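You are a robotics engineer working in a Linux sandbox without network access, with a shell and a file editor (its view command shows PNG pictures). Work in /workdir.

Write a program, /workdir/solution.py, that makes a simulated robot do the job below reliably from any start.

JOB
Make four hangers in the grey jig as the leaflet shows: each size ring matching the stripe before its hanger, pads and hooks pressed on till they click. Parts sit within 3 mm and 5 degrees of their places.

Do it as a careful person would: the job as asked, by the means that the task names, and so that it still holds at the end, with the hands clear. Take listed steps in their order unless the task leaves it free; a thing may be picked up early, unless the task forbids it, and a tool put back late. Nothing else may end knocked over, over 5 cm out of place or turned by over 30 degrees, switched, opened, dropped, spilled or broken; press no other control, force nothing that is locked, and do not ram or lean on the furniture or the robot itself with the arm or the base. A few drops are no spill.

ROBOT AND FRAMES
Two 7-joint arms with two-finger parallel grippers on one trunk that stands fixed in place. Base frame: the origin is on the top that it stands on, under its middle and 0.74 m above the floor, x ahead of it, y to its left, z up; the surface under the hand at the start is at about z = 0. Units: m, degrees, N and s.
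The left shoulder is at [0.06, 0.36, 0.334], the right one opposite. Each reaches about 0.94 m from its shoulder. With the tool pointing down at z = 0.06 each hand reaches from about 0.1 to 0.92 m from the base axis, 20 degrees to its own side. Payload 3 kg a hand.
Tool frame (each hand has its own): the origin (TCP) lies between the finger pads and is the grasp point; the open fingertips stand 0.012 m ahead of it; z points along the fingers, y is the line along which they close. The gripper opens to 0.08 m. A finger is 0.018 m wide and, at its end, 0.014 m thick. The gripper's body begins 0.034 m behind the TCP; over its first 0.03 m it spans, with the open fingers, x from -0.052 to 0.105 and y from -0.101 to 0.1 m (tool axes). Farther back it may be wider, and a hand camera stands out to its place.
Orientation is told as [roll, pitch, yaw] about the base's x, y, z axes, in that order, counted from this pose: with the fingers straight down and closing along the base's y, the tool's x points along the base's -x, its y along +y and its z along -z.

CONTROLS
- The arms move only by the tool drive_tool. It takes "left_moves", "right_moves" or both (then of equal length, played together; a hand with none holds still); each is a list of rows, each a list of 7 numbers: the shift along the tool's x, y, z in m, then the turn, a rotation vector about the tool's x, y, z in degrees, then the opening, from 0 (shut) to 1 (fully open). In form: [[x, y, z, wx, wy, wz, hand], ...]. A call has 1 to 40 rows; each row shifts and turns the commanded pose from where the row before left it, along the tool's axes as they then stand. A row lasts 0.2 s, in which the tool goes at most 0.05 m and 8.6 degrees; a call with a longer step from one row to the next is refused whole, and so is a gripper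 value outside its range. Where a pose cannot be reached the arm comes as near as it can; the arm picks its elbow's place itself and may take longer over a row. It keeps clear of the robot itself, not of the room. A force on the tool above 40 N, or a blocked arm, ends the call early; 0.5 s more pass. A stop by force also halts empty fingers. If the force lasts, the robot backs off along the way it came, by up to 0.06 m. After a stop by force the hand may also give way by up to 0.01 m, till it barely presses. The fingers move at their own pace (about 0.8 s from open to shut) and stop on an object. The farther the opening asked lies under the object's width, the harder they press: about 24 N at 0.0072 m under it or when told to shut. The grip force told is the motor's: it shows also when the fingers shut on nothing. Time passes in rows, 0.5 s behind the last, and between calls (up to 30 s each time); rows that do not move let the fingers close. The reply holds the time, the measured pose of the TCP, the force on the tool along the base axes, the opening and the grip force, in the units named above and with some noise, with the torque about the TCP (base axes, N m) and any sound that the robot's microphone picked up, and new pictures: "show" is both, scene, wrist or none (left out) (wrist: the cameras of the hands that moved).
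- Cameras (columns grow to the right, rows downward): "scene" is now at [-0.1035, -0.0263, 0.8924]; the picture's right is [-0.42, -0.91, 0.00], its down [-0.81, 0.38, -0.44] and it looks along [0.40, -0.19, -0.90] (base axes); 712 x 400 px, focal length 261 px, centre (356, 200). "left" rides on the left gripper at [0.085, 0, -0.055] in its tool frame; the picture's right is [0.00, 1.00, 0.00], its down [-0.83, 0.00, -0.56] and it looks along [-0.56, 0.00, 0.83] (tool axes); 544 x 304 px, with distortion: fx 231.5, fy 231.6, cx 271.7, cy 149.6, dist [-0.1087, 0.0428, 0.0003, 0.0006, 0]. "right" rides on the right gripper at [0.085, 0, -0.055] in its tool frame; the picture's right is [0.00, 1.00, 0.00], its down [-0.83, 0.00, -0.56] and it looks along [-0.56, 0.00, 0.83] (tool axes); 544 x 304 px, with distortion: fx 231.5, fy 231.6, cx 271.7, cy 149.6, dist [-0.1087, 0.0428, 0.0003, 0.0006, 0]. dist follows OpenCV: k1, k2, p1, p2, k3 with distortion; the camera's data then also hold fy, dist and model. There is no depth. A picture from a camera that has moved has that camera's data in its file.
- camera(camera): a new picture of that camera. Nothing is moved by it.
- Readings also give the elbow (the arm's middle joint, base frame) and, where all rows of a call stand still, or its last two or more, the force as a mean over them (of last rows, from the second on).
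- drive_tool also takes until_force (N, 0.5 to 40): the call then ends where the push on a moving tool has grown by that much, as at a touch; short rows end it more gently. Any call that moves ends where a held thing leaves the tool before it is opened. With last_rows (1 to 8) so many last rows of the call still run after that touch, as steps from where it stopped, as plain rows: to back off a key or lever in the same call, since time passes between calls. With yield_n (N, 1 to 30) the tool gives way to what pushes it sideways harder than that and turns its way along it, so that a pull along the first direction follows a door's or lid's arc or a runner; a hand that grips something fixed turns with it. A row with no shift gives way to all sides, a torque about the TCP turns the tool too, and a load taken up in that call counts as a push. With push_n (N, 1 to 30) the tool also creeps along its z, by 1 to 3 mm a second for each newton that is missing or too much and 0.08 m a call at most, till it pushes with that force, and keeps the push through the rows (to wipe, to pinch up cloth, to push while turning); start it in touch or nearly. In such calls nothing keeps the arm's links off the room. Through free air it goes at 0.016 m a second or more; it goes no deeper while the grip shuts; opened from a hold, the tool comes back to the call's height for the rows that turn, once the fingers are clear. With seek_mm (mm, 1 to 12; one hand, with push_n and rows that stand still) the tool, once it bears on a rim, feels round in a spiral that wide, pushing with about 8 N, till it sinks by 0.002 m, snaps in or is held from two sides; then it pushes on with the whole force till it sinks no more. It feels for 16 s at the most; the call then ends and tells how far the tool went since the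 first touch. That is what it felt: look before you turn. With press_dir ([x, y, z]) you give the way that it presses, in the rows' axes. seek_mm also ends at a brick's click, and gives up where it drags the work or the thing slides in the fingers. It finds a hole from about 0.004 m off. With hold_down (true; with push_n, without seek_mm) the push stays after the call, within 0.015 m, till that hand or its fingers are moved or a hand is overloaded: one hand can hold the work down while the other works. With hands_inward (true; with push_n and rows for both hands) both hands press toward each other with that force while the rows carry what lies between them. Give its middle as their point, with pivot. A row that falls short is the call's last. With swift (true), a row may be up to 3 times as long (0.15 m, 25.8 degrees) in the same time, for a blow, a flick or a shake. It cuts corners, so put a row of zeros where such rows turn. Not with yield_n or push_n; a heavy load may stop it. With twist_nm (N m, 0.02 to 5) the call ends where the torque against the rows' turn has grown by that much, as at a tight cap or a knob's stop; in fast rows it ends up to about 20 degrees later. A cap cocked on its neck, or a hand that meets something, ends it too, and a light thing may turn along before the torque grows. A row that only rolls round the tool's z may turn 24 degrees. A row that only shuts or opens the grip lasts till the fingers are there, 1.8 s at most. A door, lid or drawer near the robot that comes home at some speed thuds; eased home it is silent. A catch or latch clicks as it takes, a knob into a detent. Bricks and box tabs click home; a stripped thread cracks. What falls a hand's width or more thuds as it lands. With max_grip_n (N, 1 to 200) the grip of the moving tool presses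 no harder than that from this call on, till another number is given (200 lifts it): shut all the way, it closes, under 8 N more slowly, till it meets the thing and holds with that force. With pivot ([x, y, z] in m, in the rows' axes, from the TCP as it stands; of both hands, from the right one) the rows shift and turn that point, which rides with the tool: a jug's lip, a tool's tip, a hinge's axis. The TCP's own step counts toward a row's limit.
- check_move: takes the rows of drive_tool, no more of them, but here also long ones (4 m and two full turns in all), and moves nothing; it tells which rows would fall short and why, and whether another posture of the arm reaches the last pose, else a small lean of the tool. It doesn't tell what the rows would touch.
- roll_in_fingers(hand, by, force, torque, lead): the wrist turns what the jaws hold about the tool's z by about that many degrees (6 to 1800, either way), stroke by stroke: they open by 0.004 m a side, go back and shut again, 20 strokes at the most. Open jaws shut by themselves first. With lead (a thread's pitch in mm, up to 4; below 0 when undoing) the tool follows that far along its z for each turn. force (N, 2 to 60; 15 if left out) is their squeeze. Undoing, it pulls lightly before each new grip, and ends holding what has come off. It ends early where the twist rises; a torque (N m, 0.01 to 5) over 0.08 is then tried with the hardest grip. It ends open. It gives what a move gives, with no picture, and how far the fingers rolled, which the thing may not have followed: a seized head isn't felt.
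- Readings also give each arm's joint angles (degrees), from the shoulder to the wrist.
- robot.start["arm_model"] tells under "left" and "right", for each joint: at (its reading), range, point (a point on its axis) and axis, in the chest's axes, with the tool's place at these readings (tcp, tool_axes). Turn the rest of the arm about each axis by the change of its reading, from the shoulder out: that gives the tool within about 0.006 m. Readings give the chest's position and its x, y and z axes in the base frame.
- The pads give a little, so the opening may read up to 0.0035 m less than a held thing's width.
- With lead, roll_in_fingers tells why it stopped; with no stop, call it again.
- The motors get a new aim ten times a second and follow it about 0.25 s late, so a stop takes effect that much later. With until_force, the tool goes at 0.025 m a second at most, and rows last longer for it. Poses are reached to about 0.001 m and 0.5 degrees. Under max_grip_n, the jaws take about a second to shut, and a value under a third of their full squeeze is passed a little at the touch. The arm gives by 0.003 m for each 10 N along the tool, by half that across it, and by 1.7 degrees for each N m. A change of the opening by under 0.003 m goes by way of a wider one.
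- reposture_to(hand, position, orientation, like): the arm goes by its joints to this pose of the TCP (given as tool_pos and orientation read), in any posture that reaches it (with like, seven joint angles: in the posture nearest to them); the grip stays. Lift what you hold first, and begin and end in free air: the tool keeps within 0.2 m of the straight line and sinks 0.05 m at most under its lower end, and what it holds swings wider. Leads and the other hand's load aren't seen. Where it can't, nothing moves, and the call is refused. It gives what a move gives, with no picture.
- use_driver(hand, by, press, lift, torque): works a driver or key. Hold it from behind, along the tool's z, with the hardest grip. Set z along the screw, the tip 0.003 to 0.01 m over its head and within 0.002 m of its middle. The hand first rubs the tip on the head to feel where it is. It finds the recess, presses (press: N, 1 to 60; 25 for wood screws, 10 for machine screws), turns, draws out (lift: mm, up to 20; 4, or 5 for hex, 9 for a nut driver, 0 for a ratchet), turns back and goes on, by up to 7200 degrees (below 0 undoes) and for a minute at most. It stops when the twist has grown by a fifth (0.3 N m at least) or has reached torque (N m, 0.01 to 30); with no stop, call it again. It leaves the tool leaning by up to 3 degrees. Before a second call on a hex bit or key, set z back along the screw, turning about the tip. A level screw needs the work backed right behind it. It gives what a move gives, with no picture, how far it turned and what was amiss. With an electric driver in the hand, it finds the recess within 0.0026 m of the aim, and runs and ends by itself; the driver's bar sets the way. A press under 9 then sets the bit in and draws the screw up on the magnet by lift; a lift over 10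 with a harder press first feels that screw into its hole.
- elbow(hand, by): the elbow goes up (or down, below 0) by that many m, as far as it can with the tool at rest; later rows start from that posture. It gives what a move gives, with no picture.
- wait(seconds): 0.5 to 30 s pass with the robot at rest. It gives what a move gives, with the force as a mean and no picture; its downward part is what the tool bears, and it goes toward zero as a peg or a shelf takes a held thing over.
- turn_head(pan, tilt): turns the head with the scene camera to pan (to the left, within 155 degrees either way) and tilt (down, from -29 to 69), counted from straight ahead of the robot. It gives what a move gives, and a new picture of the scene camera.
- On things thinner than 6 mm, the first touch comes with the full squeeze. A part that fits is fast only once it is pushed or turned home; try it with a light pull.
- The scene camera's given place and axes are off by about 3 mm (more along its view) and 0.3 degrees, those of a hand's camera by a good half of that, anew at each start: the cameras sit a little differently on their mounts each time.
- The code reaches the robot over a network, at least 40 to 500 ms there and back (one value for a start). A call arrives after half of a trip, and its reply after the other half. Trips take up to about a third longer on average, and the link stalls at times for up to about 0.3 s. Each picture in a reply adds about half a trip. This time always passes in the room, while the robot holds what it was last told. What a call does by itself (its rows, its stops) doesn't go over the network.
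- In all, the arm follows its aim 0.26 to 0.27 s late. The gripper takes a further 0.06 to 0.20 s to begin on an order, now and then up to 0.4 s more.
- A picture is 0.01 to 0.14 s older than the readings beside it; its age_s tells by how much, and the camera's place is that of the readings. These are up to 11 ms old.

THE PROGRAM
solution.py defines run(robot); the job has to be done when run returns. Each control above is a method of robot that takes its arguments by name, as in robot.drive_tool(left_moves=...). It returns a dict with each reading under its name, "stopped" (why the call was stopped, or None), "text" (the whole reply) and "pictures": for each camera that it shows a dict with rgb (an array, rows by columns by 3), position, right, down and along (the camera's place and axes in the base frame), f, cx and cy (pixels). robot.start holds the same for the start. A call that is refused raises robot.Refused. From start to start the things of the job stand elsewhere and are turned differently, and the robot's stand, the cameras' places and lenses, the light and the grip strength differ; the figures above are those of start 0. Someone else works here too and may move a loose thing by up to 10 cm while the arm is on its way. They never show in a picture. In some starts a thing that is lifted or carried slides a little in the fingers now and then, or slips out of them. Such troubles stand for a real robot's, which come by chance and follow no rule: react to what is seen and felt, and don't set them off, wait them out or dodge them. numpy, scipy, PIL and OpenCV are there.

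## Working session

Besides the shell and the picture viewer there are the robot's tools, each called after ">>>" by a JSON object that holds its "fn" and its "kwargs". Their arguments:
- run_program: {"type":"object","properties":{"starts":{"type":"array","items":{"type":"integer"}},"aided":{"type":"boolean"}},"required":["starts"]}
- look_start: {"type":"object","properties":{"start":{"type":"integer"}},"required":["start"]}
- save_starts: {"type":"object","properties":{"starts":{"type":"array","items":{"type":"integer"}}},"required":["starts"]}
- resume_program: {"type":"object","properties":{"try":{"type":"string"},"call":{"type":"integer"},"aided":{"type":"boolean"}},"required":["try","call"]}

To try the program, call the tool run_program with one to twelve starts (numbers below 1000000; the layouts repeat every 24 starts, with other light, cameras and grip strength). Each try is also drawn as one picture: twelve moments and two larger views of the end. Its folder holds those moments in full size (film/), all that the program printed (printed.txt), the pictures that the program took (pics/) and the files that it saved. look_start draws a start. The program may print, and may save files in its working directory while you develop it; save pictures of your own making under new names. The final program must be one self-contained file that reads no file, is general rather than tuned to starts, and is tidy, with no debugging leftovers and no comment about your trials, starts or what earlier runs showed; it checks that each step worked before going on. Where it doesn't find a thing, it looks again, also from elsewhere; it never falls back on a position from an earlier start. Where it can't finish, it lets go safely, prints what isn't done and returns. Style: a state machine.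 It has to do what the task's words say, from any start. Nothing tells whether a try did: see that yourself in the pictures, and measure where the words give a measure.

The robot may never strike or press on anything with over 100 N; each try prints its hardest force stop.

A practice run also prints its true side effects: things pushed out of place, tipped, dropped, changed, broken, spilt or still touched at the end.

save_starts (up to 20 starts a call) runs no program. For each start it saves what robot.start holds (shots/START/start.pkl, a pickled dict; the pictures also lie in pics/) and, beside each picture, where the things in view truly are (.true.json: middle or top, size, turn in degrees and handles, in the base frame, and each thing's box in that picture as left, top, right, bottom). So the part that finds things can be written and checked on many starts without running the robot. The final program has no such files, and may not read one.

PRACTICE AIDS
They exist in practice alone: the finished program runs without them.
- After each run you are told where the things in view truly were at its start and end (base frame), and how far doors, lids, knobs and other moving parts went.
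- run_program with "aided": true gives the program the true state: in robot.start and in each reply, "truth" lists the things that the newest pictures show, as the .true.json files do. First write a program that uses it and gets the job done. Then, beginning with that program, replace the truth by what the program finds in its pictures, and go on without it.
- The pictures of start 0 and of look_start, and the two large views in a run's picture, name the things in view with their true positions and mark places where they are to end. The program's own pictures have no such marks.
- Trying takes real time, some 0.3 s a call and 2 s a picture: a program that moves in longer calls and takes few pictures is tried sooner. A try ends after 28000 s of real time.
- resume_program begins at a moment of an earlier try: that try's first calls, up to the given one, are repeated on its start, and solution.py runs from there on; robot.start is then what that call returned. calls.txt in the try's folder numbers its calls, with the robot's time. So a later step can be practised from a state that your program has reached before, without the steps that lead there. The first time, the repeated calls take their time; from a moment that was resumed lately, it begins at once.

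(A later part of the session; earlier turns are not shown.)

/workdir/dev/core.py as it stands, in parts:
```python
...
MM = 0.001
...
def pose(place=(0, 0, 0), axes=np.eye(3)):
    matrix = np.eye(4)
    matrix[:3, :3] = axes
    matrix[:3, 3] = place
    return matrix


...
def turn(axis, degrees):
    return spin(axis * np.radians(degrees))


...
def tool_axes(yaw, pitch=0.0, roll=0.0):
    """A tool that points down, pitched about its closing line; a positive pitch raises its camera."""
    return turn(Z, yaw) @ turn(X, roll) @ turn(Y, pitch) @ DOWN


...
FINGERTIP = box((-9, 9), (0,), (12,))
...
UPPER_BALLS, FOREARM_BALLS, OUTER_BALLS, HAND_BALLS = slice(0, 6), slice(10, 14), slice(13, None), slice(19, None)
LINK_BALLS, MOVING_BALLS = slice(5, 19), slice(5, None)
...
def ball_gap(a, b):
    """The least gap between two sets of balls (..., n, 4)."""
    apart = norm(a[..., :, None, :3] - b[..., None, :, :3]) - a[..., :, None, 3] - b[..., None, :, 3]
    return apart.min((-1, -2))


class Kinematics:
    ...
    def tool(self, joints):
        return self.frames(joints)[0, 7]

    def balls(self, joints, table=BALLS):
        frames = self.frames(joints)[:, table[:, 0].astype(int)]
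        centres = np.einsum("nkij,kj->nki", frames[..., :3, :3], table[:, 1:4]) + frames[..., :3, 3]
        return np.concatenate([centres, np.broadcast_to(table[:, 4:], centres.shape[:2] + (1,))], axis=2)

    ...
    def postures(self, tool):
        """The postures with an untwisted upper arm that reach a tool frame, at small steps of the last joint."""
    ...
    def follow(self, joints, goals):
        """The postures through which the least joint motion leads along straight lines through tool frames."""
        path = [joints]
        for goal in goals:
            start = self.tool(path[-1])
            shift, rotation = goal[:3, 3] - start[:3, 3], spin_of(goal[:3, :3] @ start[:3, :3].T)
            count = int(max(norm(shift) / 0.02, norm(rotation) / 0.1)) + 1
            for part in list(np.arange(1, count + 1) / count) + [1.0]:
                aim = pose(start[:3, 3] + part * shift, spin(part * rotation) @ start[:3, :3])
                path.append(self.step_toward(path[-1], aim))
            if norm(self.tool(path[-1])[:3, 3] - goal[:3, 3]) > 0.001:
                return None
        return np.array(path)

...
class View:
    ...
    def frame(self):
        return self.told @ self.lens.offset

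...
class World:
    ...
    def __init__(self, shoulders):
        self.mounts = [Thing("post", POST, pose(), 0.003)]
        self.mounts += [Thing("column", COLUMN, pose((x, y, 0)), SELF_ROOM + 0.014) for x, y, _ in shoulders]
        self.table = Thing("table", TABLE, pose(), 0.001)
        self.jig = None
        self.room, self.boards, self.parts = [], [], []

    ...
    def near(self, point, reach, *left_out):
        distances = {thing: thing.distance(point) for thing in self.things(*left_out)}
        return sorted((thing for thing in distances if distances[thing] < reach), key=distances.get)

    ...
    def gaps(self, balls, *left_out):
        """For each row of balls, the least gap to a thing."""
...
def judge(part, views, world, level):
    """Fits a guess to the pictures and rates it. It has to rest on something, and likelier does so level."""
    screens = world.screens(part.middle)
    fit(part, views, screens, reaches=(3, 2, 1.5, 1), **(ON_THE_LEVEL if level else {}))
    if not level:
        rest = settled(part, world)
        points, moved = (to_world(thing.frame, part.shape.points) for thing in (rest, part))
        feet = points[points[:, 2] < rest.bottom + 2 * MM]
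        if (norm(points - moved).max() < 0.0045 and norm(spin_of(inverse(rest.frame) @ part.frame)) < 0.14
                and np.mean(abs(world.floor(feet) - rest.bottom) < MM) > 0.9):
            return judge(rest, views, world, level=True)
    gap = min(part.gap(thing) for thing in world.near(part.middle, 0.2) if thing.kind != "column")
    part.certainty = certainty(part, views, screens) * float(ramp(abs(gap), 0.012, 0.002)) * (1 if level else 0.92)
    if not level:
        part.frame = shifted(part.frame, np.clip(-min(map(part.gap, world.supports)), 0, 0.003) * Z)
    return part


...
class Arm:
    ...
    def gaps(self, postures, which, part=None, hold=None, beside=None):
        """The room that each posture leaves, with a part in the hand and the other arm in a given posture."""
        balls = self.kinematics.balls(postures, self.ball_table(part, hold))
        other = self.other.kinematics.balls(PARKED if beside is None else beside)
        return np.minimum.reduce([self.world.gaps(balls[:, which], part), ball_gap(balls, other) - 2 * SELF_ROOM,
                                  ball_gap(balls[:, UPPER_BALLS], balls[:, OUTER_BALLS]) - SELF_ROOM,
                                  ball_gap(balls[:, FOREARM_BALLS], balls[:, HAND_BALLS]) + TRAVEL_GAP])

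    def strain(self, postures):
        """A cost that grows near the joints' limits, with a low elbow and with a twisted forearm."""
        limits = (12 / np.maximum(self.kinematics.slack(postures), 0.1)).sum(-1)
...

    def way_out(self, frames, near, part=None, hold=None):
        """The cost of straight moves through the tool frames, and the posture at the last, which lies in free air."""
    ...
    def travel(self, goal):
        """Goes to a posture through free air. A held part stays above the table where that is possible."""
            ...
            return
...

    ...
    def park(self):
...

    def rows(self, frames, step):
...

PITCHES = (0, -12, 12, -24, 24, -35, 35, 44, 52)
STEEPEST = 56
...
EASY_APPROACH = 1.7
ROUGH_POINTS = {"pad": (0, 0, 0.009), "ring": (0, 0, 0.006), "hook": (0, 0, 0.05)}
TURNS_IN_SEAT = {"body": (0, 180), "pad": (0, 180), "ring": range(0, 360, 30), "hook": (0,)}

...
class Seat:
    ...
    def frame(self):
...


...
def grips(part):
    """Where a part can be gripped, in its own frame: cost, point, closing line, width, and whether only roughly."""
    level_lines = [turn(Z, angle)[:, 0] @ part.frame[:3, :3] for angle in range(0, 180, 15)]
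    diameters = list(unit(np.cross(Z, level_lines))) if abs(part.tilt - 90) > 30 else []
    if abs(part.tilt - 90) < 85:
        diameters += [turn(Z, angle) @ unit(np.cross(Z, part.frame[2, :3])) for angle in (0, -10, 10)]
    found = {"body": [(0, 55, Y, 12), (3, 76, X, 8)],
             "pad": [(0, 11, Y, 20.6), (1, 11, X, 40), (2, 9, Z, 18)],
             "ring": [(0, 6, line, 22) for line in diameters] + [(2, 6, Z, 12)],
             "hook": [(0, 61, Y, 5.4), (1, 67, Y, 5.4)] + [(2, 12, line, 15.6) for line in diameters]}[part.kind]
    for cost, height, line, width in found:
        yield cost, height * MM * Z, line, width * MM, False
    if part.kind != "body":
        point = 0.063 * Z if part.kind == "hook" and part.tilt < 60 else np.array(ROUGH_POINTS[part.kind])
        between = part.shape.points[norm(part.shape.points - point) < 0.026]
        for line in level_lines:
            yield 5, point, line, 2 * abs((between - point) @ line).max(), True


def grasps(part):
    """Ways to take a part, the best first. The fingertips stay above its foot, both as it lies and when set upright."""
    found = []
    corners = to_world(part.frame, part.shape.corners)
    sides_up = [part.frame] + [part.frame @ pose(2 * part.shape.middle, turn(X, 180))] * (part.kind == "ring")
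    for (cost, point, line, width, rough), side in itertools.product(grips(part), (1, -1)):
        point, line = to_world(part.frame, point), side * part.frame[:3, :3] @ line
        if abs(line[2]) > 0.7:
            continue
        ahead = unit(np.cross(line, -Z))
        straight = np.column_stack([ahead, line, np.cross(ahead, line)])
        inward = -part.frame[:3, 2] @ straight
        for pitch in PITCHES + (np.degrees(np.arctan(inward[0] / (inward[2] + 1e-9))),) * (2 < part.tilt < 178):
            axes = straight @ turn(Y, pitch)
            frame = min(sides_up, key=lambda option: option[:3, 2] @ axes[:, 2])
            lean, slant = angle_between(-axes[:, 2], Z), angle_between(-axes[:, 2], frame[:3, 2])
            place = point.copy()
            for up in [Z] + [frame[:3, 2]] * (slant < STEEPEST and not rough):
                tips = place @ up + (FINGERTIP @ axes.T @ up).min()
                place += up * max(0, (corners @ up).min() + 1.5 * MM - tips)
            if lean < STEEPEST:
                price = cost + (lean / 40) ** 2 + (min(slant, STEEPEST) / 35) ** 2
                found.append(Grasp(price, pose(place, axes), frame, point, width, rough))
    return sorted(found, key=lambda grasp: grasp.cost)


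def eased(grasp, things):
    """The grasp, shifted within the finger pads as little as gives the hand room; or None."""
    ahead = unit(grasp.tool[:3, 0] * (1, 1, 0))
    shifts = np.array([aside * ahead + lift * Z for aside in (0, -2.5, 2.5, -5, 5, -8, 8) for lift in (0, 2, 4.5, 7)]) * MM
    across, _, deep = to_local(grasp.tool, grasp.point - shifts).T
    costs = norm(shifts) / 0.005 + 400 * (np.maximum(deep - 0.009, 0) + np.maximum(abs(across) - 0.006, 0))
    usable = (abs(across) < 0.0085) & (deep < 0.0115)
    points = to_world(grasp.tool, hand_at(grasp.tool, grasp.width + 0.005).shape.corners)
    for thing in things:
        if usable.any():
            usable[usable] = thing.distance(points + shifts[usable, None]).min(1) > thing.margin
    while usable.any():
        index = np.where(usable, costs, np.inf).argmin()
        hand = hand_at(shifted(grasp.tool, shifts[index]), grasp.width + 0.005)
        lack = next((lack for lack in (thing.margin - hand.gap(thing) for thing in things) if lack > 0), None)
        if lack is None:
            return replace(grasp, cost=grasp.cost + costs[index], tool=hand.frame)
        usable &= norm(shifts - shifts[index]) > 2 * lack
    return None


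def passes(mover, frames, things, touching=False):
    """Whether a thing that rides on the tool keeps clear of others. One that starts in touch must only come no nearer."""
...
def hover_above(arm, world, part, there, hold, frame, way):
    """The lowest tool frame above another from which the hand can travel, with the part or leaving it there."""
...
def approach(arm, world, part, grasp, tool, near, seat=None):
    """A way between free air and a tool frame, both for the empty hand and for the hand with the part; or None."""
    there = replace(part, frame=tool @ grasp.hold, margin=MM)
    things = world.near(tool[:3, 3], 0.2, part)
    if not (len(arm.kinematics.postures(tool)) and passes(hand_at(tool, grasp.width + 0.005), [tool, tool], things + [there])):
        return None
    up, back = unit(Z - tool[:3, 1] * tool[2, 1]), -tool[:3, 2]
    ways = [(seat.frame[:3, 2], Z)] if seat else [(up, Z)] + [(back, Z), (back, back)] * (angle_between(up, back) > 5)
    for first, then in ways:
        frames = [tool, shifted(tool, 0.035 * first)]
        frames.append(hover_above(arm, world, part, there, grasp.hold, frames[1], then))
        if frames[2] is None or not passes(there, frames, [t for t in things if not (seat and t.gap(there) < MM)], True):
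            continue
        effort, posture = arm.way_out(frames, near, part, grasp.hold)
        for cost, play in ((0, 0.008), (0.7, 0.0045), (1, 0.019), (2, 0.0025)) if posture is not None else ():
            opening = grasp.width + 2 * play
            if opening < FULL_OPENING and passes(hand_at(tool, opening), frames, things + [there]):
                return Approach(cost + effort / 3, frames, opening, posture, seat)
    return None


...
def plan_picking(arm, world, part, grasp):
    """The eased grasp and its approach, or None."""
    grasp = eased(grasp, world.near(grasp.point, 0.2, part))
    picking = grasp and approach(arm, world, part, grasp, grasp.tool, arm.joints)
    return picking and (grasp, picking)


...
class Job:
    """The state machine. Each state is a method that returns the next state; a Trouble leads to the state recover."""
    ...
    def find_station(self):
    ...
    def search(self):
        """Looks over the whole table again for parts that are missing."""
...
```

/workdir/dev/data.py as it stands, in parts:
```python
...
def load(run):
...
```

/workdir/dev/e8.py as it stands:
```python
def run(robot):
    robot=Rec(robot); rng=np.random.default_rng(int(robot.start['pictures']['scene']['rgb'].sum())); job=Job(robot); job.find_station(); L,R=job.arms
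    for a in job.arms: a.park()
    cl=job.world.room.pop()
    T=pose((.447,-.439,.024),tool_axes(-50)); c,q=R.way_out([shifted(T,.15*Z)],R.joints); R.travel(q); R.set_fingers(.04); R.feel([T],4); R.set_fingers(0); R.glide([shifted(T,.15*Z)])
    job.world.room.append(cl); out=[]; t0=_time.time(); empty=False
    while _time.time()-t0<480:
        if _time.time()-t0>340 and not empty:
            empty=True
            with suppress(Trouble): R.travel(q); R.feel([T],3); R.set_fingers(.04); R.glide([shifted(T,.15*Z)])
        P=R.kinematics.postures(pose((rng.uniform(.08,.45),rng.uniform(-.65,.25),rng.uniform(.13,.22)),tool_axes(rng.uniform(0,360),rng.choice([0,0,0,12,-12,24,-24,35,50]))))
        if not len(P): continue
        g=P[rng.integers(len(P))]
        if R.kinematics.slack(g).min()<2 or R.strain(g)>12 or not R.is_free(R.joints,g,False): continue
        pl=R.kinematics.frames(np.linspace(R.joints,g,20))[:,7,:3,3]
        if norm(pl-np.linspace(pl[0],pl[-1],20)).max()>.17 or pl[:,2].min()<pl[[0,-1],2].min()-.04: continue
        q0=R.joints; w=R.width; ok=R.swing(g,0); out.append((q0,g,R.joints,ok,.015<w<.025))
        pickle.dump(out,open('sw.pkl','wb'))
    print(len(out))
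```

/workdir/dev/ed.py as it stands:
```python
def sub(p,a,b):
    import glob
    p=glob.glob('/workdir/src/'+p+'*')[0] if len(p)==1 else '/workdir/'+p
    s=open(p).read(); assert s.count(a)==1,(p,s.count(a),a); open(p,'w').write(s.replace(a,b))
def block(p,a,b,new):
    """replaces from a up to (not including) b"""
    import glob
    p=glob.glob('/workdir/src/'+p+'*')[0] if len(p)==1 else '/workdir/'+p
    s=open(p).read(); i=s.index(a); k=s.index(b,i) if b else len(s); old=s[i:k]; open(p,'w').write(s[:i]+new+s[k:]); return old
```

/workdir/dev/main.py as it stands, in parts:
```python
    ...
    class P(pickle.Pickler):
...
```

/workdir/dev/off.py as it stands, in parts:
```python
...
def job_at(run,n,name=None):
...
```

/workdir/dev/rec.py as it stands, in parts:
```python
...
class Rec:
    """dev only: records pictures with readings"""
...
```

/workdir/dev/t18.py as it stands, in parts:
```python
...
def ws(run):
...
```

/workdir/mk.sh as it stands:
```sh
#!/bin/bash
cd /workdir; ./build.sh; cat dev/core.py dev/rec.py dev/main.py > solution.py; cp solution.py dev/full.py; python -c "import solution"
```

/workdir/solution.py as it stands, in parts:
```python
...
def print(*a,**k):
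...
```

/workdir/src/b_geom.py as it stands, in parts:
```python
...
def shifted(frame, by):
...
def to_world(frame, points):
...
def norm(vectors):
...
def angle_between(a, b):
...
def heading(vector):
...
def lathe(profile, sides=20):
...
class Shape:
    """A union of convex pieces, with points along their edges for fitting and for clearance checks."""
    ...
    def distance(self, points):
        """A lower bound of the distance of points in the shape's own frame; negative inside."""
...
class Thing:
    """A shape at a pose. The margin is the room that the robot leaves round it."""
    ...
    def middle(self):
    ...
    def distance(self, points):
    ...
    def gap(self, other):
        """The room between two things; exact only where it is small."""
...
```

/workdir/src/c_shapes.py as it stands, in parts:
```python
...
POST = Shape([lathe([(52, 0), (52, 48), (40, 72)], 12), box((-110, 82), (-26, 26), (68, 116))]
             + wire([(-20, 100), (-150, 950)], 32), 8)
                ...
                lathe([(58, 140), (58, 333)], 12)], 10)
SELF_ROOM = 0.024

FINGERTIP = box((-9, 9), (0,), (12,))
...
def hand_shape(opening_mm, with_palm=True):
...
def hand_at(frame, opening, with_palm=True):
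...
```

```bash
cd /workdir/dev && cat e6.py; cat a3.py | head -30; ls ../runs/015_start5 ../runs/017_start3 ../runs/018_start3
```

```text
def run(robot):
    robot=Rec(robot); rng=np.random.default_rng(int(robot.start['pictures']['scene']['rgb'].sum()))
    job=Job(robot); job.find_station(); out=[]
    for a in job.arms: a.park()
    for a,s in zip(job.arms,(1,-1)):
        a.other.park()
        for yaw0 in(-20,-160):
            c,q=a.way_out([pose((.36,s*.15,.25),tool_axes(s*yaw0))],a.joints); a.travel(q); t0=_time.time(); n=0
            while _time.time()-t0<50 and n<70:
                o=np.array([(0,0,0),(0,0,0),(.06,s*.36,0),(.06,s*.36,0),(.06,-s*.36,0)][rng.integers(5)])
                d=turn(Z,rng.uniform(-100,100))[:,0]; z=rng.choice([.012,.012,.06,.11,.16]); R=tool_axes(s*yaw0+rng.uniform(-110,110),rng.choice([0,0,0,-24,24,-35,35,50]))
                F=[pose(o+.3*d+z*Z,R),pose(o+.06*d+z*Z,R)]; P=a.kinematics.follow(a.joints,F[:1])
                if P is None or a.kinematics.slack(P).min()<5: continue
                B=a.kinematics.balls(P)[:,6:]
                if min((m.distance(B[...,:3])-B[...,3]).min() for m in job.world.mounts)<.04: continue
                rows=[]; here=a.tool
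                for f in F: D=inverse(here)@f; rows.append([*D[:3,3],*np.degrees(spin_of(D)),1]); here=f
                r=robot.check_move(**{a.side+'_moves':np.array(rows).tolist()}); n+=1
                out.append((a.side,a.joints,F,r.get(a.side+' hand would fall short')))
    pickle.dump(out,open('keep.pkl','wb')); print(len(out))
from off import *
R=pickle.load(open('/tmp/sw.pkl','rb')); j=job_at('014_start0',100)
out=[]
for run,k,s,q0,q1,ref,held in R:
    if not held: continue
    K=j.robot.arms[s].kinematics; F=K.frames(np.linspace(q0,q1,40))[:,7]; up=F[:,2,:3]
    a=np.array([angle_between(u,up[0]) for u in up]); b=np.array([angle_between(u,up[-1]) for u in up]); t=np.array([angle_between(u,-Z) for u in up])
    lin=max(angle_between(u,v) for u,v in zip(up,np.linspace(up[0],up[-1],40)))
    out.append((ref,[round(x) for x in(t.max()-t[[0,-1]].max(),a.max()-a[-1],((a+b-a[-1])/2).max(),lin,k)]))
print('REF',sorted(o[1] for o in out if o[0])); print('OK',sorted((o[1] for o in out if not o[0]),key=lambda o:-o[3])[:14])
for i in(0,1): print('OK',sorted((o[1] for o in out if not o[0]),key=lambda o:-o[i])[:8])
../runs/015_start5:
calls.txt
film
film.png
keep.pkl
log.txt
pics
printed.txt
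solution.py

../runs/017_start3:
calls.txt
film
film.png
log.txt
pics
printed.txt
solution.py

../runs/018_start3:
calls.txt
film
film.png
log.txt
pics
printed.txt
solution.py
```

```bash
cd /workdir/dev && cat > e9.py <<'E'
def run(robot):
    robot=Rec(robot); job=Job(robot); job.find_station(); out=[]
    for a in job.arms: a.park()
    a=job.arms[0]
    for s in(1,-1):
      for pitch in(-35,-20,52,65):
        for az in(-35,0,45,85):
            o=np.array((.06,s*.36,0)); d=turn(Z,-s*az)[:,0]
            R=tool_axes(-s*az+(180 if pitch<0 else 0),pitch); assert R[:,2]@d<0
            z=1.5*MM-(FINGERTIP@R.T)[:,2].min(); low=pose(o+.15*d+z*Z,R)
            q=None
            for h in(.17,.21):
                if q is None: c,q=a.way_out([low,pose(o+.2*d+h*Z,R)],a.joints)
            if q is None: out.append((s,pitch,az,None)); continue
            try: a.travel(q)
            except Trouble: out.append((s,pitch,az,None)); continue
            for op in(0,.03,.045):
                a.opening=op; rows=a.rows([low],1)+a.rows([low],1)[:0]
                rows+=[[*(-.002*d@R),0,0,0,op/.08]]*(40-len(rows))
                r=robot.check_move(left_moves=np.array(rows).tolist()); out.append((s,pitch,az,op,a.joints,len(a.rows([low],1)),r.get('left hand would fall short'),r['text']))
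    pickle.dump(out,open('keep.pkl','wb')); print(len(out))
E
cd .. && cat dev/core.py dev/rec.py dev/e9.py > solution.py
```

```text
(no output)
```

>>> {"fn": "run_program", "kwargs": {"starts": [3], "aided": true}}

```text
start 3: the program ran to its end; ended at 15 s after 5 calls; force stops 0; side effects: none; picture: runs/020_start3/film.png
truly, at the start (base frame, m): white hanger body middle [0.302, 0.145, 0.051], turned -90.0 degrees; yellow size ring middle [0.468, 0.157, 0.014], turned -86.0 degrees; white hanger body middle [0.346, 0.145, 0.051], turned -90.0 degrees; red size ring middle [0.194, 0.067, 0.006], turned -67.0 degrees; white hanger body middle [0.39, 0.145, 0.051], turned -90.0 degrees; green size ring middle [0.182, -0.123, 0.006], turned 152.0 degrees; white hanger body middle [0.434, 0.145, 0.051], turned -90.0 degrees; blue size ring middle [0.144, 0.146, 0.006], turned -22.0 degrees; grey shoulder pad middle [0.303, -0.534, 0.017], turned -179.0 degrees; grey shoulder pad middle [0.143, -0.21, 0.009], turned 139.0 degrees; black swivel hook middle [0.277, -0.645, 0.006], turned 160.0 degrees; grey shoulder pad middle [0.332, -0.374, 0.017], turned 63.0 degrees; black swivel hook middle [0.484, -0.575, 0.035], turned 89.0 degrees; grey shoulder pad middle [0.447, -0.439, 0.015], turned 130.0 degrees; black swivel hook middle [0.33, -0.487, 0.043], turned 92.0 degrees; black swivel hook middle [0.434, -0.569, 0.043], turned 44.0 degrees
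truly, at the end (base frame, m): white hanger body middle [0.302, 0.145, 0.051], turned -90.0 degrees; yellow size ring middle [0.468, 0.157, 0.014], turned -86.0 degrees; white hanger body middle [0.346, 0.145, 0.051], turned -90.0 degrees; red size ring middle [0.194, 0.067, 0.006], turned -67.0 degrees; white hanger body middle [0.39, 0.145, 0.051], turned -90.0 degrees; green size ring middle [0.182, -0.123, 0.006], turned 152.0 degrees; white hanger body middle [0.434, 0.145, 0.051], turned -90.0 degrees; blue size ring middle [0.144, 0.146, 0.006], turned -22.0 degrees; grey shoulder pad middle [0.303, -0.534, 0.017], turned -179.0 degrees; grey shoulder pad middle [0.143, -0.21, 0.009], turned 139.0 degrees; black swivel hook middle [0.277, -0.645, 0.006], turned 160.0 degrees; grey shoulder pad middle [0.332, -0.374, 0.017], turned 63.0 degrees; grey shoulder pad middle [0.137, -0.585, 0.009], turned -158.0 degrees; black swivel hook middle [0.484, -0.575, 0.035], turned 89.0 degrees; grey shoulder pad middle [0.447, -0.439, 0.015], turned 130.0 degrees; grey shoulder pad middle [0.165, -0.49, 0.009], turned 4.0 degrees
32
```

```bash
cd /workdir/dev && python - <<'E'
from ed import *
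sub('dev/e9.py',"            q=None\n","            q=None; cl=job.world.room.pop()\n")
sub('dev/e9.py',"            if q is None: out.append","            job.world.room.append(cl)\n            if q is None: out.append")
E
cd .. && cat dev/core.py dev/rec.py dev/e9.py > solution.py
```

```text
(no output)
```

>>> {"fn": "run_program", "kwargs": {"starts": [3], "aided": true}}

```text
start 3: the program ran to its end; ended at 63 s after 42 calls; force stops 0; side effects: none; picture: runs/021_start3/film.png
truly, at the start (base frame, m): white hanger body middle [0.302, 0.145, 0.051], turned -90.0 degrees; yellow size ring middle [0.468, 0.157, 0.014], turned -86.0 degrees; white hanger body middle [0.346, 0.145, 0.051], turned -90.0 degrees; red size ring middle [0.194, 0.067, 0.006], turned -67.0 degrees; white hanger body middle [0.39, 0.145, 0.051], turned -90.0 degrees; green size ring middle [0.182, -0.123, 0.006], turned 152.0 degrees; white hanger body middle [0.434, 0.145, 0.051], turned -90.0 degrees; blue size ring middle [0.144, 0.146, 0.006], turned -22.0 degrees; grey shoulder pad middle [0.303, -0.534, 0.017], turned -179.0 degrees; grey shoulder pad middle [0.143, -0.21, 0.009], turned 139.0 degrees; black swivel hook middle [0.277, -0.645, 0.006], turned 160.0 degrees; grey shoulder pad middle [0.332, -0.374, 0.017], turned 63.0 degrees; black swivel hook middle [0.484, -0.575, 0.035], turned 89.0 degrees; grey shoulder pad middle [0.447, -0.439, 0.015], turned 130.0 degrees; black swivel hook middle [0.33, -0.487, 0.043], turned 92.0 degrees; black swivel hook middle [0.434, -0.569, 0.043], turned 44.0 degrees
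truly, at the end (base frame, m): white hanger body middle [0.302, 0.145, 0.051], turned -90.0 degrees; yellow size ring middle [0.468, 0.157, 0.014], turned -86.0 degrees; white hanger body middle [0.346, 0.145, 0.051], turned -90.0 degrees; white hanger body middle [0.39, 0.145, 0.051], turned -90.0 degrees; white hanger body middle [0.434, 0.145, 0.051], turned -90.0 degrees; grey shoulder pad middle [0.303, -0.534, 0.017], turned -179.0 degrees; black swivel hook middle [0.277, -0.645, 0.006], turned 160.0 degrees; grey shoulder pad middle [0.332, -0.374, 0.017], turned 63.0 degrees; grey shoulder pad middle [0.137, -0.585, 0.009], turned -158.0 degrees; black swivel hook middle [0.484, -0.575, 0.035], turned 89.0 degrees; grey shoulder pad middle [0.447, -0.439, 0.015], turned 130.0 degrees; grey shoulder pad middle [0.165, -0.49, 0.009], turned 4.0 degrees; black swivel hook middle [0.33, -0.487, 0.043], turned 92.0 degrees; grey shoulder pad middle [0.215, -0.563, 0.016], turned 29.0 degrees; grey shoulder pad middle [0.263, -0.481, 0.017], turned -159.0 degrees; black swivel hook middle [0.434, -0.569, 0.043], turned 44.0 degrees
48
```

```bash
cd /workdir/dev && python - <<'E'
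import pickle
K=pickle.load(open('../runs/021_start3/keep.pkl','rb'))
print([k[:3] for k in K if k[3] is None])
k=next(k for k in K if k[3] is not None); print(k[:6],str(k[6])[:500]); print(k[7][-500:])
E
```

```text
[(1, -35, -35), (1, -35, 0), (1, -35, 45), (1, -35, 85), (1, -20, -35), (1, -20, 0), (1, -20, 45), (1, -20, 85), (1, 52, -35), (1, 52, 0), (1, 52, 85), (1, 65, -35), (1, 65, 0), (1, 65, 85), (-1, -35, -35), (-1, -20, -35), (-1, 52, -35), (-1, 52, 0), (-1, 52, 45), (-1, 52, 85), (-1, 65, -35), (-1, 65, 0), (-1, 65, 45), (-1, 65, 85)]
(1, 52, 45, 0, array([ 10.8,  -8.2,  35.1, 156.6,   3.3,  82.2,  -3.7]), 1) row 15, 16, 17, 18, 19, 20, 21, 22, 23, 24, 25, 26, 27, 28, 29, 30, 31, 32, 33, 34, 35, 36, 37, 38, 39, 40 (row 15: the arm would meet the robot's body; short by 0.004 m and 0.0 degrees; no clear posture reaches the last pose from here)
left hand would fall short: row 15, 16, 17, 18, 19, 20, 21, 22, 23, 24, 25, 26, 27, 28, 29, 30, 31, 32, 33, 34, 35, 36, 37, 38, 39, 40 (row 15: the arm would meet the robot's body; short by 0.004 m and 0.0 degrees; no clear posture reaches the last pose from here)
```

```bash
cd /workdir/dev && python - <<'E'
from off import *
K=pickle.load(open('../runs/021_start3/keep.pkl','rb'))
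for k in K:
    if k[3] is None: continue
    s,pitch,az,op,q,n0,t,_=k; m=re.search(r'\(row (\d+): ([^;]*); short by ([\d.]+)',t or '')
    if not m: print(k[:4],t); continue
    r=150-2*(int(m[1])-n0)+float(m[3])*1000
    R=tool_axes(180 if pitch<0 else 0,pitch); P=to_world(pose((r*MM,0,0),R),hand_shape(round(op/MM)).corners); rr=norm(P[:,:2])*1e3
    print(k[:4],m[2][:28],m[3],'tcp r',r,'tip',rr[:32].min().round(),'palm',rr[32:].min().round())
E
```

```text
(1, 52, 45, 0) the arm would meet the robot 0.004 tcp r 126.0 tip 111.0 palm 109.0
(1, 52, 45, 0.03) the arm would meet the robot 0.004 tcp r 126.0 tip 112.0 palm 109.0
(1, 52, 45, 0.045) the arm would meet the robot 0.004 tcp r 126.0 tip 113.0 palm 109.0
(1, 65, 45, 0) the arm would meet the robot 0.005 tcp r 101.0 tip 86.0 palm 108.0
(1, 65, 45, 0.03) the arm would meet the robot 0.005 tcp r 101.0 tip 88.0 palm 108.0
(1, 65, 45, 0.045) the arm would meet the robot 0.005 tcp r 101.0 tip 89.0 palm 108.0
(-1, -35, 0, 0) the arm would meet the other 0.004 tcp r 118.0 tip 104.0 palm 104.0
(-1, -35, 0, 0.03) the arm would meet the other 0.004 tcp r 118.0 tip 105.0 palm 104.0
(-1, -35, 0, 0.045) the arm would meet the other 0.004 tcp r 118.0 tip 106.0 palm 104.0
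(-1, -35, 45, 0) the arm would meet the robot 0.003 tcp r 121.0 tip 107.0 palm 107.0
(-1, -35, 45, 0.03) the arm would meet the robot 0.003 tcp r 121.0 tip 108.0 palm 107.0
(-1, -35, 45, 0.045) the arm would meet the robot 0.003 tcp r 121.0 tip 109.0 palm 107.0
(-1, -35, 85, 0) the arm would meet the robot 0.005 tcp r 119.0 tip 105.0 palm 105.0
(-1, -35, 85, 0.03) the arm would meet the robot 0.005 tcp r 119.0 tip 106.0 palm 105.0
(-1, -35, 85, 0.045) the arm would meet the robot 0.005 tcp r 119.0 tip 107.0 palm 105.0
(-1, -20, 0, 0) the arm would meet the robot 0.003 tcp r 135.0 tip 122.0 palm 104.0
(-1, -20, 0, 0.03) the arm would meet the robot 0.003 tcp r 135.0 tip 123.0 palm 104.0
(-1, -20, 0, 0.045) the arm would meet the robot 0.003 tcp r 135.0 tip 124.0 palm 104.0
(-1, -20, 45, 0) the arm would meet the robot 0.004 tcp r 138.0 tip 125.0 palm 107.0
(-1, -20, 45, 0.03) the arm would meet the robot 0.004 tcp r 138.0 tip 126.0 palm 107.0
(-1, -20, 45, 0.045) the arm would meet the robot 0.004 tcp r 138.0 tip 127.0 palm 107.0
(-1, -20, 85, 0) the arm would meet the robot 0.004 tcp r 138.0 tip 125.0 palm 107.0
(-1, -20, 85, 0.03) the arm would meet the robot 0.004 tcp r 138.0 tip 126.0 palm 107.0
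(-1, -20, 85, 0.045) the arm would meet the robot 0.004 tcp r 138.0 tip 127.0 palm 107.0
```

```bash
cd /workdir/dev && export OMP_NUM_THREADS=1 OPENBLAS_NUM_THREADS=1 && cat > k1.py <<'E'
from off import *
K=pickle.load(open('/tmp/keep.pkl','rb')); j=job_at('014_start0',100)
H=hand_shape(40); PP=H.points[H.points[:,2]<-.033]; o=[];own=[]
for side,why,T,q,m,short in K:
    if 'meet' not in why: continue
    a=j.robot.arms[side]; B=a.kinematics.balls(q)[0]; P=to_world(T,PP); selfg=ball_gap(B[UPPER_BALLS],B[OUTER_BALLS])
    zone=min(norm(P[:,:2]-(.06,y)).min() for y in(.36,-.36)); col=min((c.distance(B[LINK_BALLS,:3])-B[LINK_BALLS,3]).min() for c in j.world.mounts[1:])
    if m==0 and selfg>.07 and zone>.115 and col>.07: o.append((POST.distance(P).min()*1e3,(POST.distance(B[LINK_BALLS,:3])-B[LINK_BALLS,3]).min()*1e3))
    elif zone>.11: own.append((selfg*1e3,col*1e3,zone*1e3,q[3],m))
o=np.array(o); print(len(o),np.percentile(o.min(1),[0,10,50,75,90,100])); print(o[o.min(1)>3].round().tolist())
own=np.array(own); own=own[own[:,4]>0]; print(own[np.argsort(own[:,:2].min(1))].round().astype(int).tolist())
E
python k1.py
```

```text
190 [-47.75  -22.825 -14.03   -4.772  -0.215  30.466]
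[[8.0, 7.0], [4.0, 9.0], [4.0, 6.0], [7.0, 59.0], [13.0, 52.0], [14.0, 64.0], [30.0, 44.0], [10.0, 13.0], [11.0, 29.0], [13.0, 48.0]]
[[20, 40, 116, 178, 2], [350, 35, 130, 95, 2], [39, 67, 151, 180, 1], [42, 43, 112, 179, 1], [47, 69, 130, 178, 1], [49, 59, 149, 178, 2], [351, 49, 114, 69, 1], [364, 50, 112, 74, 1], [351, 53, 112, 78, 2], [299, 54, 158, 97, 1], [56, 63, 115, 179, 2], [57, 68, 141, 179, 1], [306, 59, 110, 113, 1], [61, 59, 121, 180, 2], [331, 60, 150, 94, 1], [60, 101, 118, 168, 2], [68, 62, 116, 179, 1], [334, 63, 128, 90, 1], [343, 63, 195, 81, 1], [348, 64, 160, 63, 1], [68, 66, 145, 179, 2], [330, 67, 161, 65, 1], [90, 67, 144, 175, 1], [353, 67, 170, 60, 1], [365, 68, 161, 52, 2], [317, 71, 115, 95, 2], [299, 72, 130, 125, 2], [328, 72, 124, 84, 1], [353, 73, 171, 64, 1], [299, 75, 135, 124, 2], [305, 76, 167, 104, 1], [338, 77, 163, 73, 1], [78, 80, 123, 177, 1], [355, 79, 199, 48, 2], [314, 83, 116, 92, 2], [285, 83, 138, 119, 1], [306, 85, 139, 119, 2], [343, 86, 143, 100, 2], [274, 88, 132, 114, 2], [342, 88, 120, 79, 2], [311, 91, 117, 100, 2], [297, 92, 116, 123, 2], [95, 116, 120, 170, 1], [109, 98, 120, 169, 1], [320, 99, 110, 121, 1], [102, 114, 118, 169, 2], [109, 102, 111, 169, 2]]
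```

```bash
cd /workdir/dev && export OMP_NUM_THREADS=1 OPENBLAS_NUM_THREADS=1 && python - <<'E'
from ed import *
sub('c',"SELF_ROOM = 0.024\n","KEEP_OUT = Shape([lathe([(106, 0), (106, 333)], 32)], 40)\nSELF_ROOM = 0.024\n")
sub('f','''pose((x, y, 0)), SELF_ROOM + 0.014) for x, y, _ in shoulders]
''','''pose((x, y, 0))) for x, y, _ in shoulders]
        self.keep_outs = [Thing("keep-out", KEEP_OUT, pose((x, y, 0)), 0) for x, y, _ in shoulders]
''')
sub('n',"PITCHES = (0, -12, 12, -24, 24, -35, 35, 44, 52)","PITCHES = (0, -12, 12, -24, 24, -31, -35, 35, 44, 52)")
sub('n','''ROUGH_POINTS = {"pad": (0, 0, 0.009), "ring": (0, 0, 0.006), "hook": (0, 0, 0.05)}\n''','')
sub('n','''        point = 0.063 * Z if part.kind == "hook" and part.tilt < 60 else np.array(ROUGH_POINTS[part.kind])
''','''        point = part.shape.middle + 0.003 * part.frame[2, :3]
        if part.kind == "hook":
            point = (0.063 if part.tilt < 60 else 0.05) * Z
''')
sub('n','''    shifts = np.array([aside * ahead + lift * Z for aside in (0, -2.5, 2.5, -5, 5, -8, 8) for lift in (0, 2, 4.5, 7)]) * MM
''','''    shifts = np.array([aside * ahead + lift * Z for aside in range(-16, 17, 2) for lift in (0, 2, 4.5, 7)]) * MM
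''')
sub('n',"usable = (abs(across) < 0.0085) & (deep < 0.0115)","usable = np.maximum(abs(across) - 0.0085, deep - 0.0115) < 0.0035 * grasp.rough")
sub('n',"things = world.near(tool[:3, 3], 0.2, part)\n","things = world.near(tool[:3, 3], 0.2, part) + world.keep_outs\n")
sub('n',"eased(grasp, world.near(grasp.point, 0.2, part))","eased(grasp, world.near(grasp.point, 0.2, part) + world.keep_outs)")
sub('i',''' if thing.kind != "column")''',")")
E
cd .. && ./mk.sh && cd dev && time python t17.py x 0 4 5 6 16 19 21 22
```

```text
0: pad[ 0.18 -0.31]t0 l w44+8R 24/24 stage0 4s | pad[ 0.43 -0.55]t0 r w40+8 12/12 stage0 2s | pad[ 0.16 -0.44]t0 r w21+8 44/44  0s | pad[ 0.18 -0.25]t0 r w40+8 12/12 stage0 2s | pad[ 0.16 -0.14]t0 l w21+8 0/0 stage0 2s | ring[0.21 0.27]t27 r w22+8 15/38  1s | hook[ 0.48 -0.47]t0 r w16+8 31/31 stage0 4s
16: pad[ 0.3  -0.53]t90 r w40+8 35/36 stage19 1s | pad[ 0.16 -0.11]t0 l w40+8 0/0 stage0 3s | pad[ 0.4  -0.28]t3 r w40+8 3/0 stage0 2s | ring[0.19 0.35]t0 r w22+8 31/31  1s | hook[ 0.14 -0.54]t96 r w16+8 52/36 stage8 1s | hook[ 0.18 -0.44]t96 r w16+8 35/50 stage81 1s | hook[ 0.3  -0.57]t96 r w16+8 52/36 stage8 1s | hook[ 0.19 -0.34]t0 l w16+8 44/44  3s
19: pad[ 0.39 -0.55]t0 r w40+8 12/12 stage0 2s | NONE pad[ 0.18 -0.37]t0 3s | pad[ 0.17 -0.47]t0 r w21+8 35/35  1s | pad[ 0.1  -0.54]t0 r w40+8 24/24 stage0 1s | pad[ 0.18 -0.17]t3 l w44+8R 24/22 stage0 6s | left arm has no free path left [-60. -40.   0. 150.   0.  70. -45.] [-60. -40.   0. 150.   0.  70. -45.] [-20.  18.  77. 158. 135. -25. -81.] | hook[ 0.44 -0.6 ]t87 r w16+8 35/50 stage2 1s | hook[ 0.16 -0.25]t0 l w32+8R 24/24 stage0 10s
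21: body[0.3  0.44]t0 l w12+8 31/31  1s | pad[ 0.46 -0.05]t22 r w47+8R 0/0 stage22 2s | pad[ 0.41 -0.15]t0 r w40+8 12/12 stage0 2s | NONE pad[ 0.19 -0.34]t0 4s | ring[0.48 0.52]t35 l w22+8 24/36 stage23 20s | ring[0.17 0.38]t0 l w22+8R 31/31 stage0 3s | hook[ 0.27 -0.36]t0 l w5+8 44/44  5s
22: pad[ 0.2  -0.23]t90 l w40+8 44/33 stage13 1s | pad[ 0.06 -0.24]t0 l w35+8R 31/31 stage0 3s | pad[ 0.46 -0.2 ]t0 r w38+8R 12/12 stage0 2s | ring[0.49 0.4 ]t91 l w24+8R 31/50 stage14 9s | NONE hook[ 0.18 -0.33]t96 2s | hook[ 0.17 -0.3 ]t0 l w5+8 31/31  0s | hook[ 0.48 -0.29]t0 l w16+19 31/31 stage0 5s
4: pad[ 0.2  -0.44]t90 r w43+8R 35/50 stage76 3s | pad[ 0.02 -0.65]t76 r w40+8 44/32 stage0 2s | pad[ 0.45 -0.57]t31 r w40+8 0/31 stage0 1s | pad[ 0.18 -0.24]t0 r w43+8R 12/12 stage0 5s
5: pad[ 0.2  -0.26]t23 r w40+8 52/50 stage25 3s | ring[0.49 0.35]t91 l w22+8R 24/50 stage17 1s | ring[0.18 0.39]t0 l w22+8R 31/31 stage0 3s | hook[ 0.18 -0.4 ]t96 l w39+8R 31/33 stage98 3s | hook[ 0.34 -0.31]t96 r w16+8 52/36 stage8 1s
6: pad[ 0.21 -0.25]t22 l w40+8 12/34 stage0 2s | NONE pad[ 0.17 -0.34]t0 3s | pad[ 0.06 -0.5 ]t0 r w40+8 44/44 stage0 2s | ring[0.23 0.4 ]t0 l w22+8 44/44  1s | NONE ring[0.16 0.39]t0 2s | hook[ 0.47 -0.4 ]t53 r w16+8 8/53  1s | hook[ 0.19 -0.4 ]t0 r w16+8 44/44 stage0 4s
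real	3m5.872s
user	5m51.673s
sys	0m1.104s
```

```bash
cd /workdir/dev && export OMP_NUM_THREADS=1 OPENBLAS_NUM_THREADS=1 && cat > k3.py <<'E'
from t18 import *
import collections
for run,xy in (('013_start19',(.18,-.37)),('013_start21',(.19,-.34)),('013_start22',(.18,-.33)),('013_start6',(.17,-.34)),('013_start6',(.16,.39))):
    w,arms,sv,cl=ws(run); p=min(w.parts,key=lambda p:norm(p.middle[:2]-xy)); w.parts=[p]
    print(run,p.kind,p.middle,round(heading(p.frame[:,0])),[(b.kind,b.middle[:2]) for b in w.boards])
    E=[g for g in (eased(g,w.near(g.point,.2,p)+w.keep_outs) for g in grasps(p)) if g]
    for g in E[:8]:
        print('   ',g.rough,round(g.width*1e3),'yaw',round(heading(-g.tool[:3,0])),'lean',round(np.degrees(np.arcsin(g.tool[2,0]))),[(len(a.kinematics.postures(g.tool)),bool(approach(a,w,p,g,g.tool,a.joints))) for a in arms])
E
python k3.py
```

```text
013_start19 pad [ 0.177 -0.367  0.009] -148 [('rack', array([0.341, 0.146])), ('board', array([ 0.33 , -0.466]))]
    True 32 yaw -165 lean -31 [(28, True), (39, False)]
    True 39 yaw -180 lean -31 [(24, True), (38, False)]
    True 43 yaw 165 lean -31 [(11, False), (37, False)]
    True 39 yaw -180 lean -35 [(23, True), (19, False)]
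    True 43 yaw 165 lean -35 [(0, False), (19, False)]
    True 39 yaw 0 lean 52 [(13, False), (59, True)]
    True 43 yaw -15 lean 52 [(0, False), (59, True)]
013_start21 pad [ 0.19  -0.341  0.008] 49 [('rack', array([0.345, 0.445])), ('board', array([ 0.33 , -0.167]))]
    False 21 yaw -131 lean -24 [(43, True), (56, False)]
    False 21 yaw -131 lean -31 [(49, True), (52, False)]
    False 21 yaw -131 lean -35 [(49, True), (33, False)]
    False 21 yaw 49 lean 52 [(49, True), (58, True)]
    True 43 yaw 150 lean -24 [(20, False), (57, False)]
    True 45 yaw 165 lean -24 [(25, True), (52, False)]
    True 44 yaw -180 lean -24 [(28, True), (50, False)]
    True 40 yaw -165 lean -24 [(33, True), (52, False)]
013_start22 hook [ 0.181 -0.326  0.006] -92 [('rack', array([0.345, 0.345])), ('board', array([ 0.33 , -0.267]))]
    False 16 yaw 178 lean -12 [(32, False), (85, False)]
    False 16 yaw -179 lean -12 [(27, False), (82, False)]
    False 16 yaw 175 lean -12 [(38, False), (72, False)]
    False 16 yaw 178 lean -24 [(30, False), (54, False)]
    False 16 yaw 173 lean -24 [(35, False), (48, False)]
    False 16 yaw -177 lean -24 [(25, False), (49, False)]
    False 16 yaw 178 lean -31 [(28, False), (41, False)]
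    False 16 yaw 171 lean -30 [(32, False), (39, False)]
013_start6 pad [ 0.167 -0.341  0.008] 83 [('rack', array([0.344, 0.245])), ('board', array([ 0.329, -0.366]))]
013_start6 ring [0.163 0.395 0.006] 27 [('rack', array([0.344, 0.245])), ('board', array([ 0.329, -0.366]))]
    True 22 yaw -165 lean -35 [(26, False), (0, False)]
```

```bash
cd /workdir/dev && export OMP_NUM_THREADS=1 OPENBLAS_NUM_THREADS=1 && python - <<'E'
from ed import *
sub('c',"(106, 0), (106, 333)","(106, 45), (106, 333)")
sub('n',"35, 44, 52)\n","35, 44, 52, 57, 60)\n")
sub('n',"TURNS_IN_SEAT =",'ROUGH_LEEWAY = {"pad": 0.007, "ring": 0.0035, "hook": 0.001}\nTURNS_IN_SEAT =')
sub('n',"            if lean < STEEPEST:\n","            if lean < STEEPEST + 5 * rough:\n")
sub('n',"range(-16, 17, 2) for lift in (0, 2, 4.5, 7)","range(-20, 21, 2) for lift in (0, 2, 4.5, 7, 8.5)")
sub('n',"< 0.0035 * grasp.rough","< leeway")
sub('n',"def eased(grasp, things):","def eased(grasp, things, leeway):")
sub('n',"part) + world.keep_outs)\n    picking","part) + world.keep_outs, grasp.rough and ROUGH_LEEWAY[part.kind])\n    picking")
sub('dev/k3.py',"w.keep_outs)","w.keep_outs,g.rough and ROUGH_LEEWAY[p.kind])")
sub('dev/k3.py',"('013_start19',(.18,-.37)),('013_start21',(.19,-.34)),","")
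E
cd .. && ./mk.sh && cd dev && cat >> k3.py <<'E'
    if p.kind=='hook':
        g=E[3]; a=arms[0]; things=w.near(g.tool[:3,3],.2,p)+w.keep_outs; there=replace(p,margin=MM); print(p.frame[:3,3],p.frame[:3,2])
        print([(t.kind,round(hand_at(g.tool,g.width+.005).gap(t),4),round(there.gap(t),4)) for t in things+[there]])
        back=-g.tool[:3,2]
        for f,t in((Z,Z),(back,Z),(back,back)):
            F=[g.tool,shifted(g.tool,.035*f)]; F.append(hover_above(a,w,p,there,g.hold,F[1],t)); print(F[2] is not None and ([t.kind for t in things if not passes(there,F,[t],True)],a.way_out(F,a.joints,p,g.hold)))
E
python k3.py
```

```text
013_start22 hook [ 0.181 -0.326  0.006] -92 [('rack', array([0.345, 0.345])), ('board', array([ 0.33 , -0.267]))]
    False 16 yaw 178 lean -12 [(32, False), (85, False)]
    False 16 yaw -179 lean -12 [(27, False), (82, False)]
    False 16 yaw 175 lean -12 [(38, False), (72, False)]
    False 16 yaw 178 lean -24 [(30, True), (54, False)]
    False 16 yaw 173 lean -24 [(35, False), (48, False)]
    False 16 yaw -177 lean -24 [(25, False), (49, False)]
    False 16 yaw 178 lean -31 [(28, True), (41, False)]
    False 16 yaw 171 lean -30 [(32, False), (39, False)]
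[ 0.216 -0.327  0.01 ] [-0.994  0.034 -0.105]
[('board', np.float64(0.0072), np.float64(0.0028)), ('table', np.float64(0.0015), np.float64(0.0)), ('column', 0.02, np.float64(0.0163)), ('keep-out', np.float64(0.4904), np.float64(0.5533)), ('keep-out', np.float64(0.0099), 0.02), ('hook', np.float64(0.0027), np.float64(-0.0))]
False
(['keep-out'], (np.float64(4.243165904689236), array([ 30.691,  70.752,  63.522,  77.748, -38.412,  68.896, -91.881])))
([], (np.float64(2.774538968162386), array([  57.411,   52.232,   17.917,   75.965,    9.051,   62.862, -117.024])))
013_start6 pad [ 0.167 -0.341  0.008] 83 [('rack', array([0.344, 0.245])), ('board', array([ 0.329, -0.366]))]
    True 45 yaw -165 lean -31 [(32, True), (38, False)]
    True 42 yaw 180 lean -31 [(27, True), (38, False)]
    True 45 yaw -165 lean -35 [(33, True), (21, False)]
013_start6 ring [0.163 0.395 0.006] 27 [('rack', array([0.344, 0.245])), ('board', array([ 0.329, -0.366]))]
    True 22 yaw -165 lean -35 [(26, False), (0, False)]
    True 22 yaw 15 lean 57 [(59, False), (0, False)]
    True 22 yaw 30 lean 57 [(59, False), (0, False)]
    True 22 yaw 45 lean 60 [(61, False), (0, False)]
    True 22 yaw 15 lean 60 [(61, False), (0, False)]
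    True 22 yaw 30 lean 60 [(61, False), (0, False)]
```

```bash
cd /workdir/dev && export OMP_NUM_THREADS=1 OPENBLAS_NUM_THREADS=1 && python - <<'E'
from ed import *
block('n','''    things = world.near(tool[:3, 3], 0.2, part) + world.keep_outs''','''        return None
    up, back''','''    things = world.near(tool[:3, 3], 0.2, part)
    bounds = things + world.keep_outs + [there]
    if not (len(arm.kinematics.postures(tool)) and passes(hand_at(tool, grasp.width + 0.005), [tool, tool], bounds)):
''')
sub('n',"frames, things + [there]):","frames, bounds):")
E
cd .. && ./mk.sh && cd dev && cat > k4.py <<'E'
from t18 import *
w,arms,sv,cl=ws('013_start6'); p=min(w.parts,key=lambda p:norm(p.middle[:2]-(.16,.39))); w.parts=[p]; a=arms[0]
E=[g for g in (eased(g,w.near(g.point,.2,p)+w.keep_outs,g.rough and .0035) for g in grasps(p)) if g]
for g in E[1:3]:
    things=w.near(g.tool[:3,3],.2,p); there=replace(p,margin=MM); back=-g.tool[:3,2]
    P=a.kinematics.postures(g.tool); P=P[np.argsort(a.strain(P))]; print(g.tool[:3,3],P[0],(a.gaps(P,LINK_BALLS)*1e3).round()[:30])
    B=a.kinematics.balls(P[0])[0]; print([(t.kind,round((t.distance(B[LINK_BALLS,:3])-B[LINK_BALLS,3]).min(),3)) for t in w.things()],ball_gap(B[UPPER_BALLS],B[OUTER_BALLS]))
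    for f,t in((Z,Z),(back,Z),(back,back)):
        F=[g.tool,shifted(g.tool,.035*f)]; F.append(hover_above(a,w,p,there,g.hold,F[1],t)); print(F[2] is not None and ([t.kind for t in things if not passes(there,F,[t],True)],a.way_out(F,a.joints,p,g.hold),[t.kind for t in things+w.keep_outs if not passes(hand_at(g.tool,.038),F,[t])]))
E
python k4.py
```

```text
[0.17  0.397 0.02 ] [-13.663  21.895  -2.314 163.317  -0.267  51.796  -1.   ] [27. 27. 27. 27. 27. 27. 26. 27. 18. 27. 15. 27. 10. 27. 14. 27. 19. 27. 23. 27. 27. 27. 26. 27. 25. 27. 23. 27. 22. 27.]
[('post', np.float64(0.346)), ('column', np.float64(0.112)), ('column', np.float64(0.618)), ('table', np.float64(0.043)), ('rack', np.float64(0.027)), ('board', np.float64(0.532)), ('jig', np.float64(0.293)), ('leaflet', np.float64(0.202)), ('boxes', np.float64(0.077)), ('clothes', np.float64(0.114)), ('wall', np.float64(0.277)), ('wall', np.float64(0.135)), ('wall', np.float64(0.037)), ('ring', np.float64(0.031))] 0.15160167059145613
False
([], (inf, None), [])
False
[0.171 0.4   0.02 ] [-23.694  21.913  -0.81  163.141   6.123  52.005  -1.   ] [2. 2. 2. 2. 2. 2. 2. 2. 2. 2. 2. 2. 2. 2. 2. 2. 2. 2. 2. 2. 2. 2. 2. 2. 2. 2. 2. 2. 2. 2.]
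[('post', np.float64(0.356)), ('column', np.float64(0.11)), ('column', np.float64(0.63)), ('table', np.float64(0.043)), ('rack', np.float64(0.027)), ('board', np.float64(0.558)), ('jig', np.float64(0.326)), ('leaflet', np.float64(0.231)), ('boxes', np.float64(0.096)), ('clothes', np.float64(0.129)), ('wall', np.float64(0.296)), ('wall', np.float64(0.135)), ('wall', np.float64(0.002)), ('ring', np.float64(0.032))] 0.14682182272841723
False
([], (inf, None), [])
False
```

```bash
cd /workdir/dev && export OMP_NUM_THREADS=1 OPENBLAS_NUM_THREADS=1 && python - <<'E'
from ed import *
sub('n','''    ways = [(seat.frame[:3, 2], Z)] if seat else [(up, Z)] + [(back, Z), (back, back)] * (angle_between(up, back) > 5)
    for first, then in ways:
''','''    ways = [(up, Z)] + [(back, then) for then in (Z, back + Z, back) if angle_between(up, back) > 5]
    for first, then in [(seat.frame[:3, 2], Z)] if seat else ways:
''')
sub('dev/k4.py',"(Z,Z),(back,Z),(back,back)","(back,Z),(back,back+Z),(back,back+.4*Z)")
sub('dev/k4.py',"print(F[2] is","print(a.kinematics.follow(P[0],F[1:])[-1],F[2] is")
E
cd .. && ./mk.sh && cd dev && python k4.py | head -5
```

```text
[0.17  0.397 0.02 ] [-13.663  21.895  -2.314 163.317  -0.267  51.796  -1.   ] [27. 27. 27. 27. 27. 27. 26. 27. 18. 27. 15. 27. 10. 27. 14. 27. 19. 27. 23. 27. 27. 27. 26. 27. 25. 27. 23. 27. 22. 27.]
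[('post', np.float64(0.346)), ('column', np.float64(0.112)), ('column', np.float64(0.618)), ('table', np.float64(0.043)), ('rack', np.float64(0.027)), ('board', np.float64(0.532)), ('jig', np.float64(0.293)), ('leaflet', np.float64(0.202)), ('boxes', np.float64(0.077)), ('clothes', np.float64(0.114)), ('wall', np.float64(0.277)), ('wall', np.float64(0.135)), ('wall', np.float64(0.037)), ('ring', np.float64(0.031))] 0.15160167059145613
[-13.495   3.14   -2.784 163.115  -1.044  70.743  -0.478] ([], (inf, None), [])Traceback (most recent call last):
  File "/workdir/dev/k4.py", line 9, in <module>
    F=[g.tool,shifted(g.tool,.035*f)]; F.append(hover_above(a,w,p,there,g.hold,F[1],t)); print(a.kinematics.follow(P[0],F[1:])[-1],F[2] is not None and ([t.kind for t in things if not passes(there,F,[t],True)],a.way_out(F,a.joints,p,g.hold),[t.kind for t in things+w.keep_outs if not passes(hand_at(g.tool,.038),F,[t])]))
                                                                                               ~~~~~~~~~~~~~~~~~~~^^^^^^^^^^^^
  File "/workdir/dev/core.py", line 423, in follow
    shift, rotation = goal[:3, 3] - start[:3, 3], spin_of(goal[:3, :3] @ start[:3, :3].T)
                      ~~~~^^^^^^^
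TypeError: 'NoneType' object is not subscriptable
```

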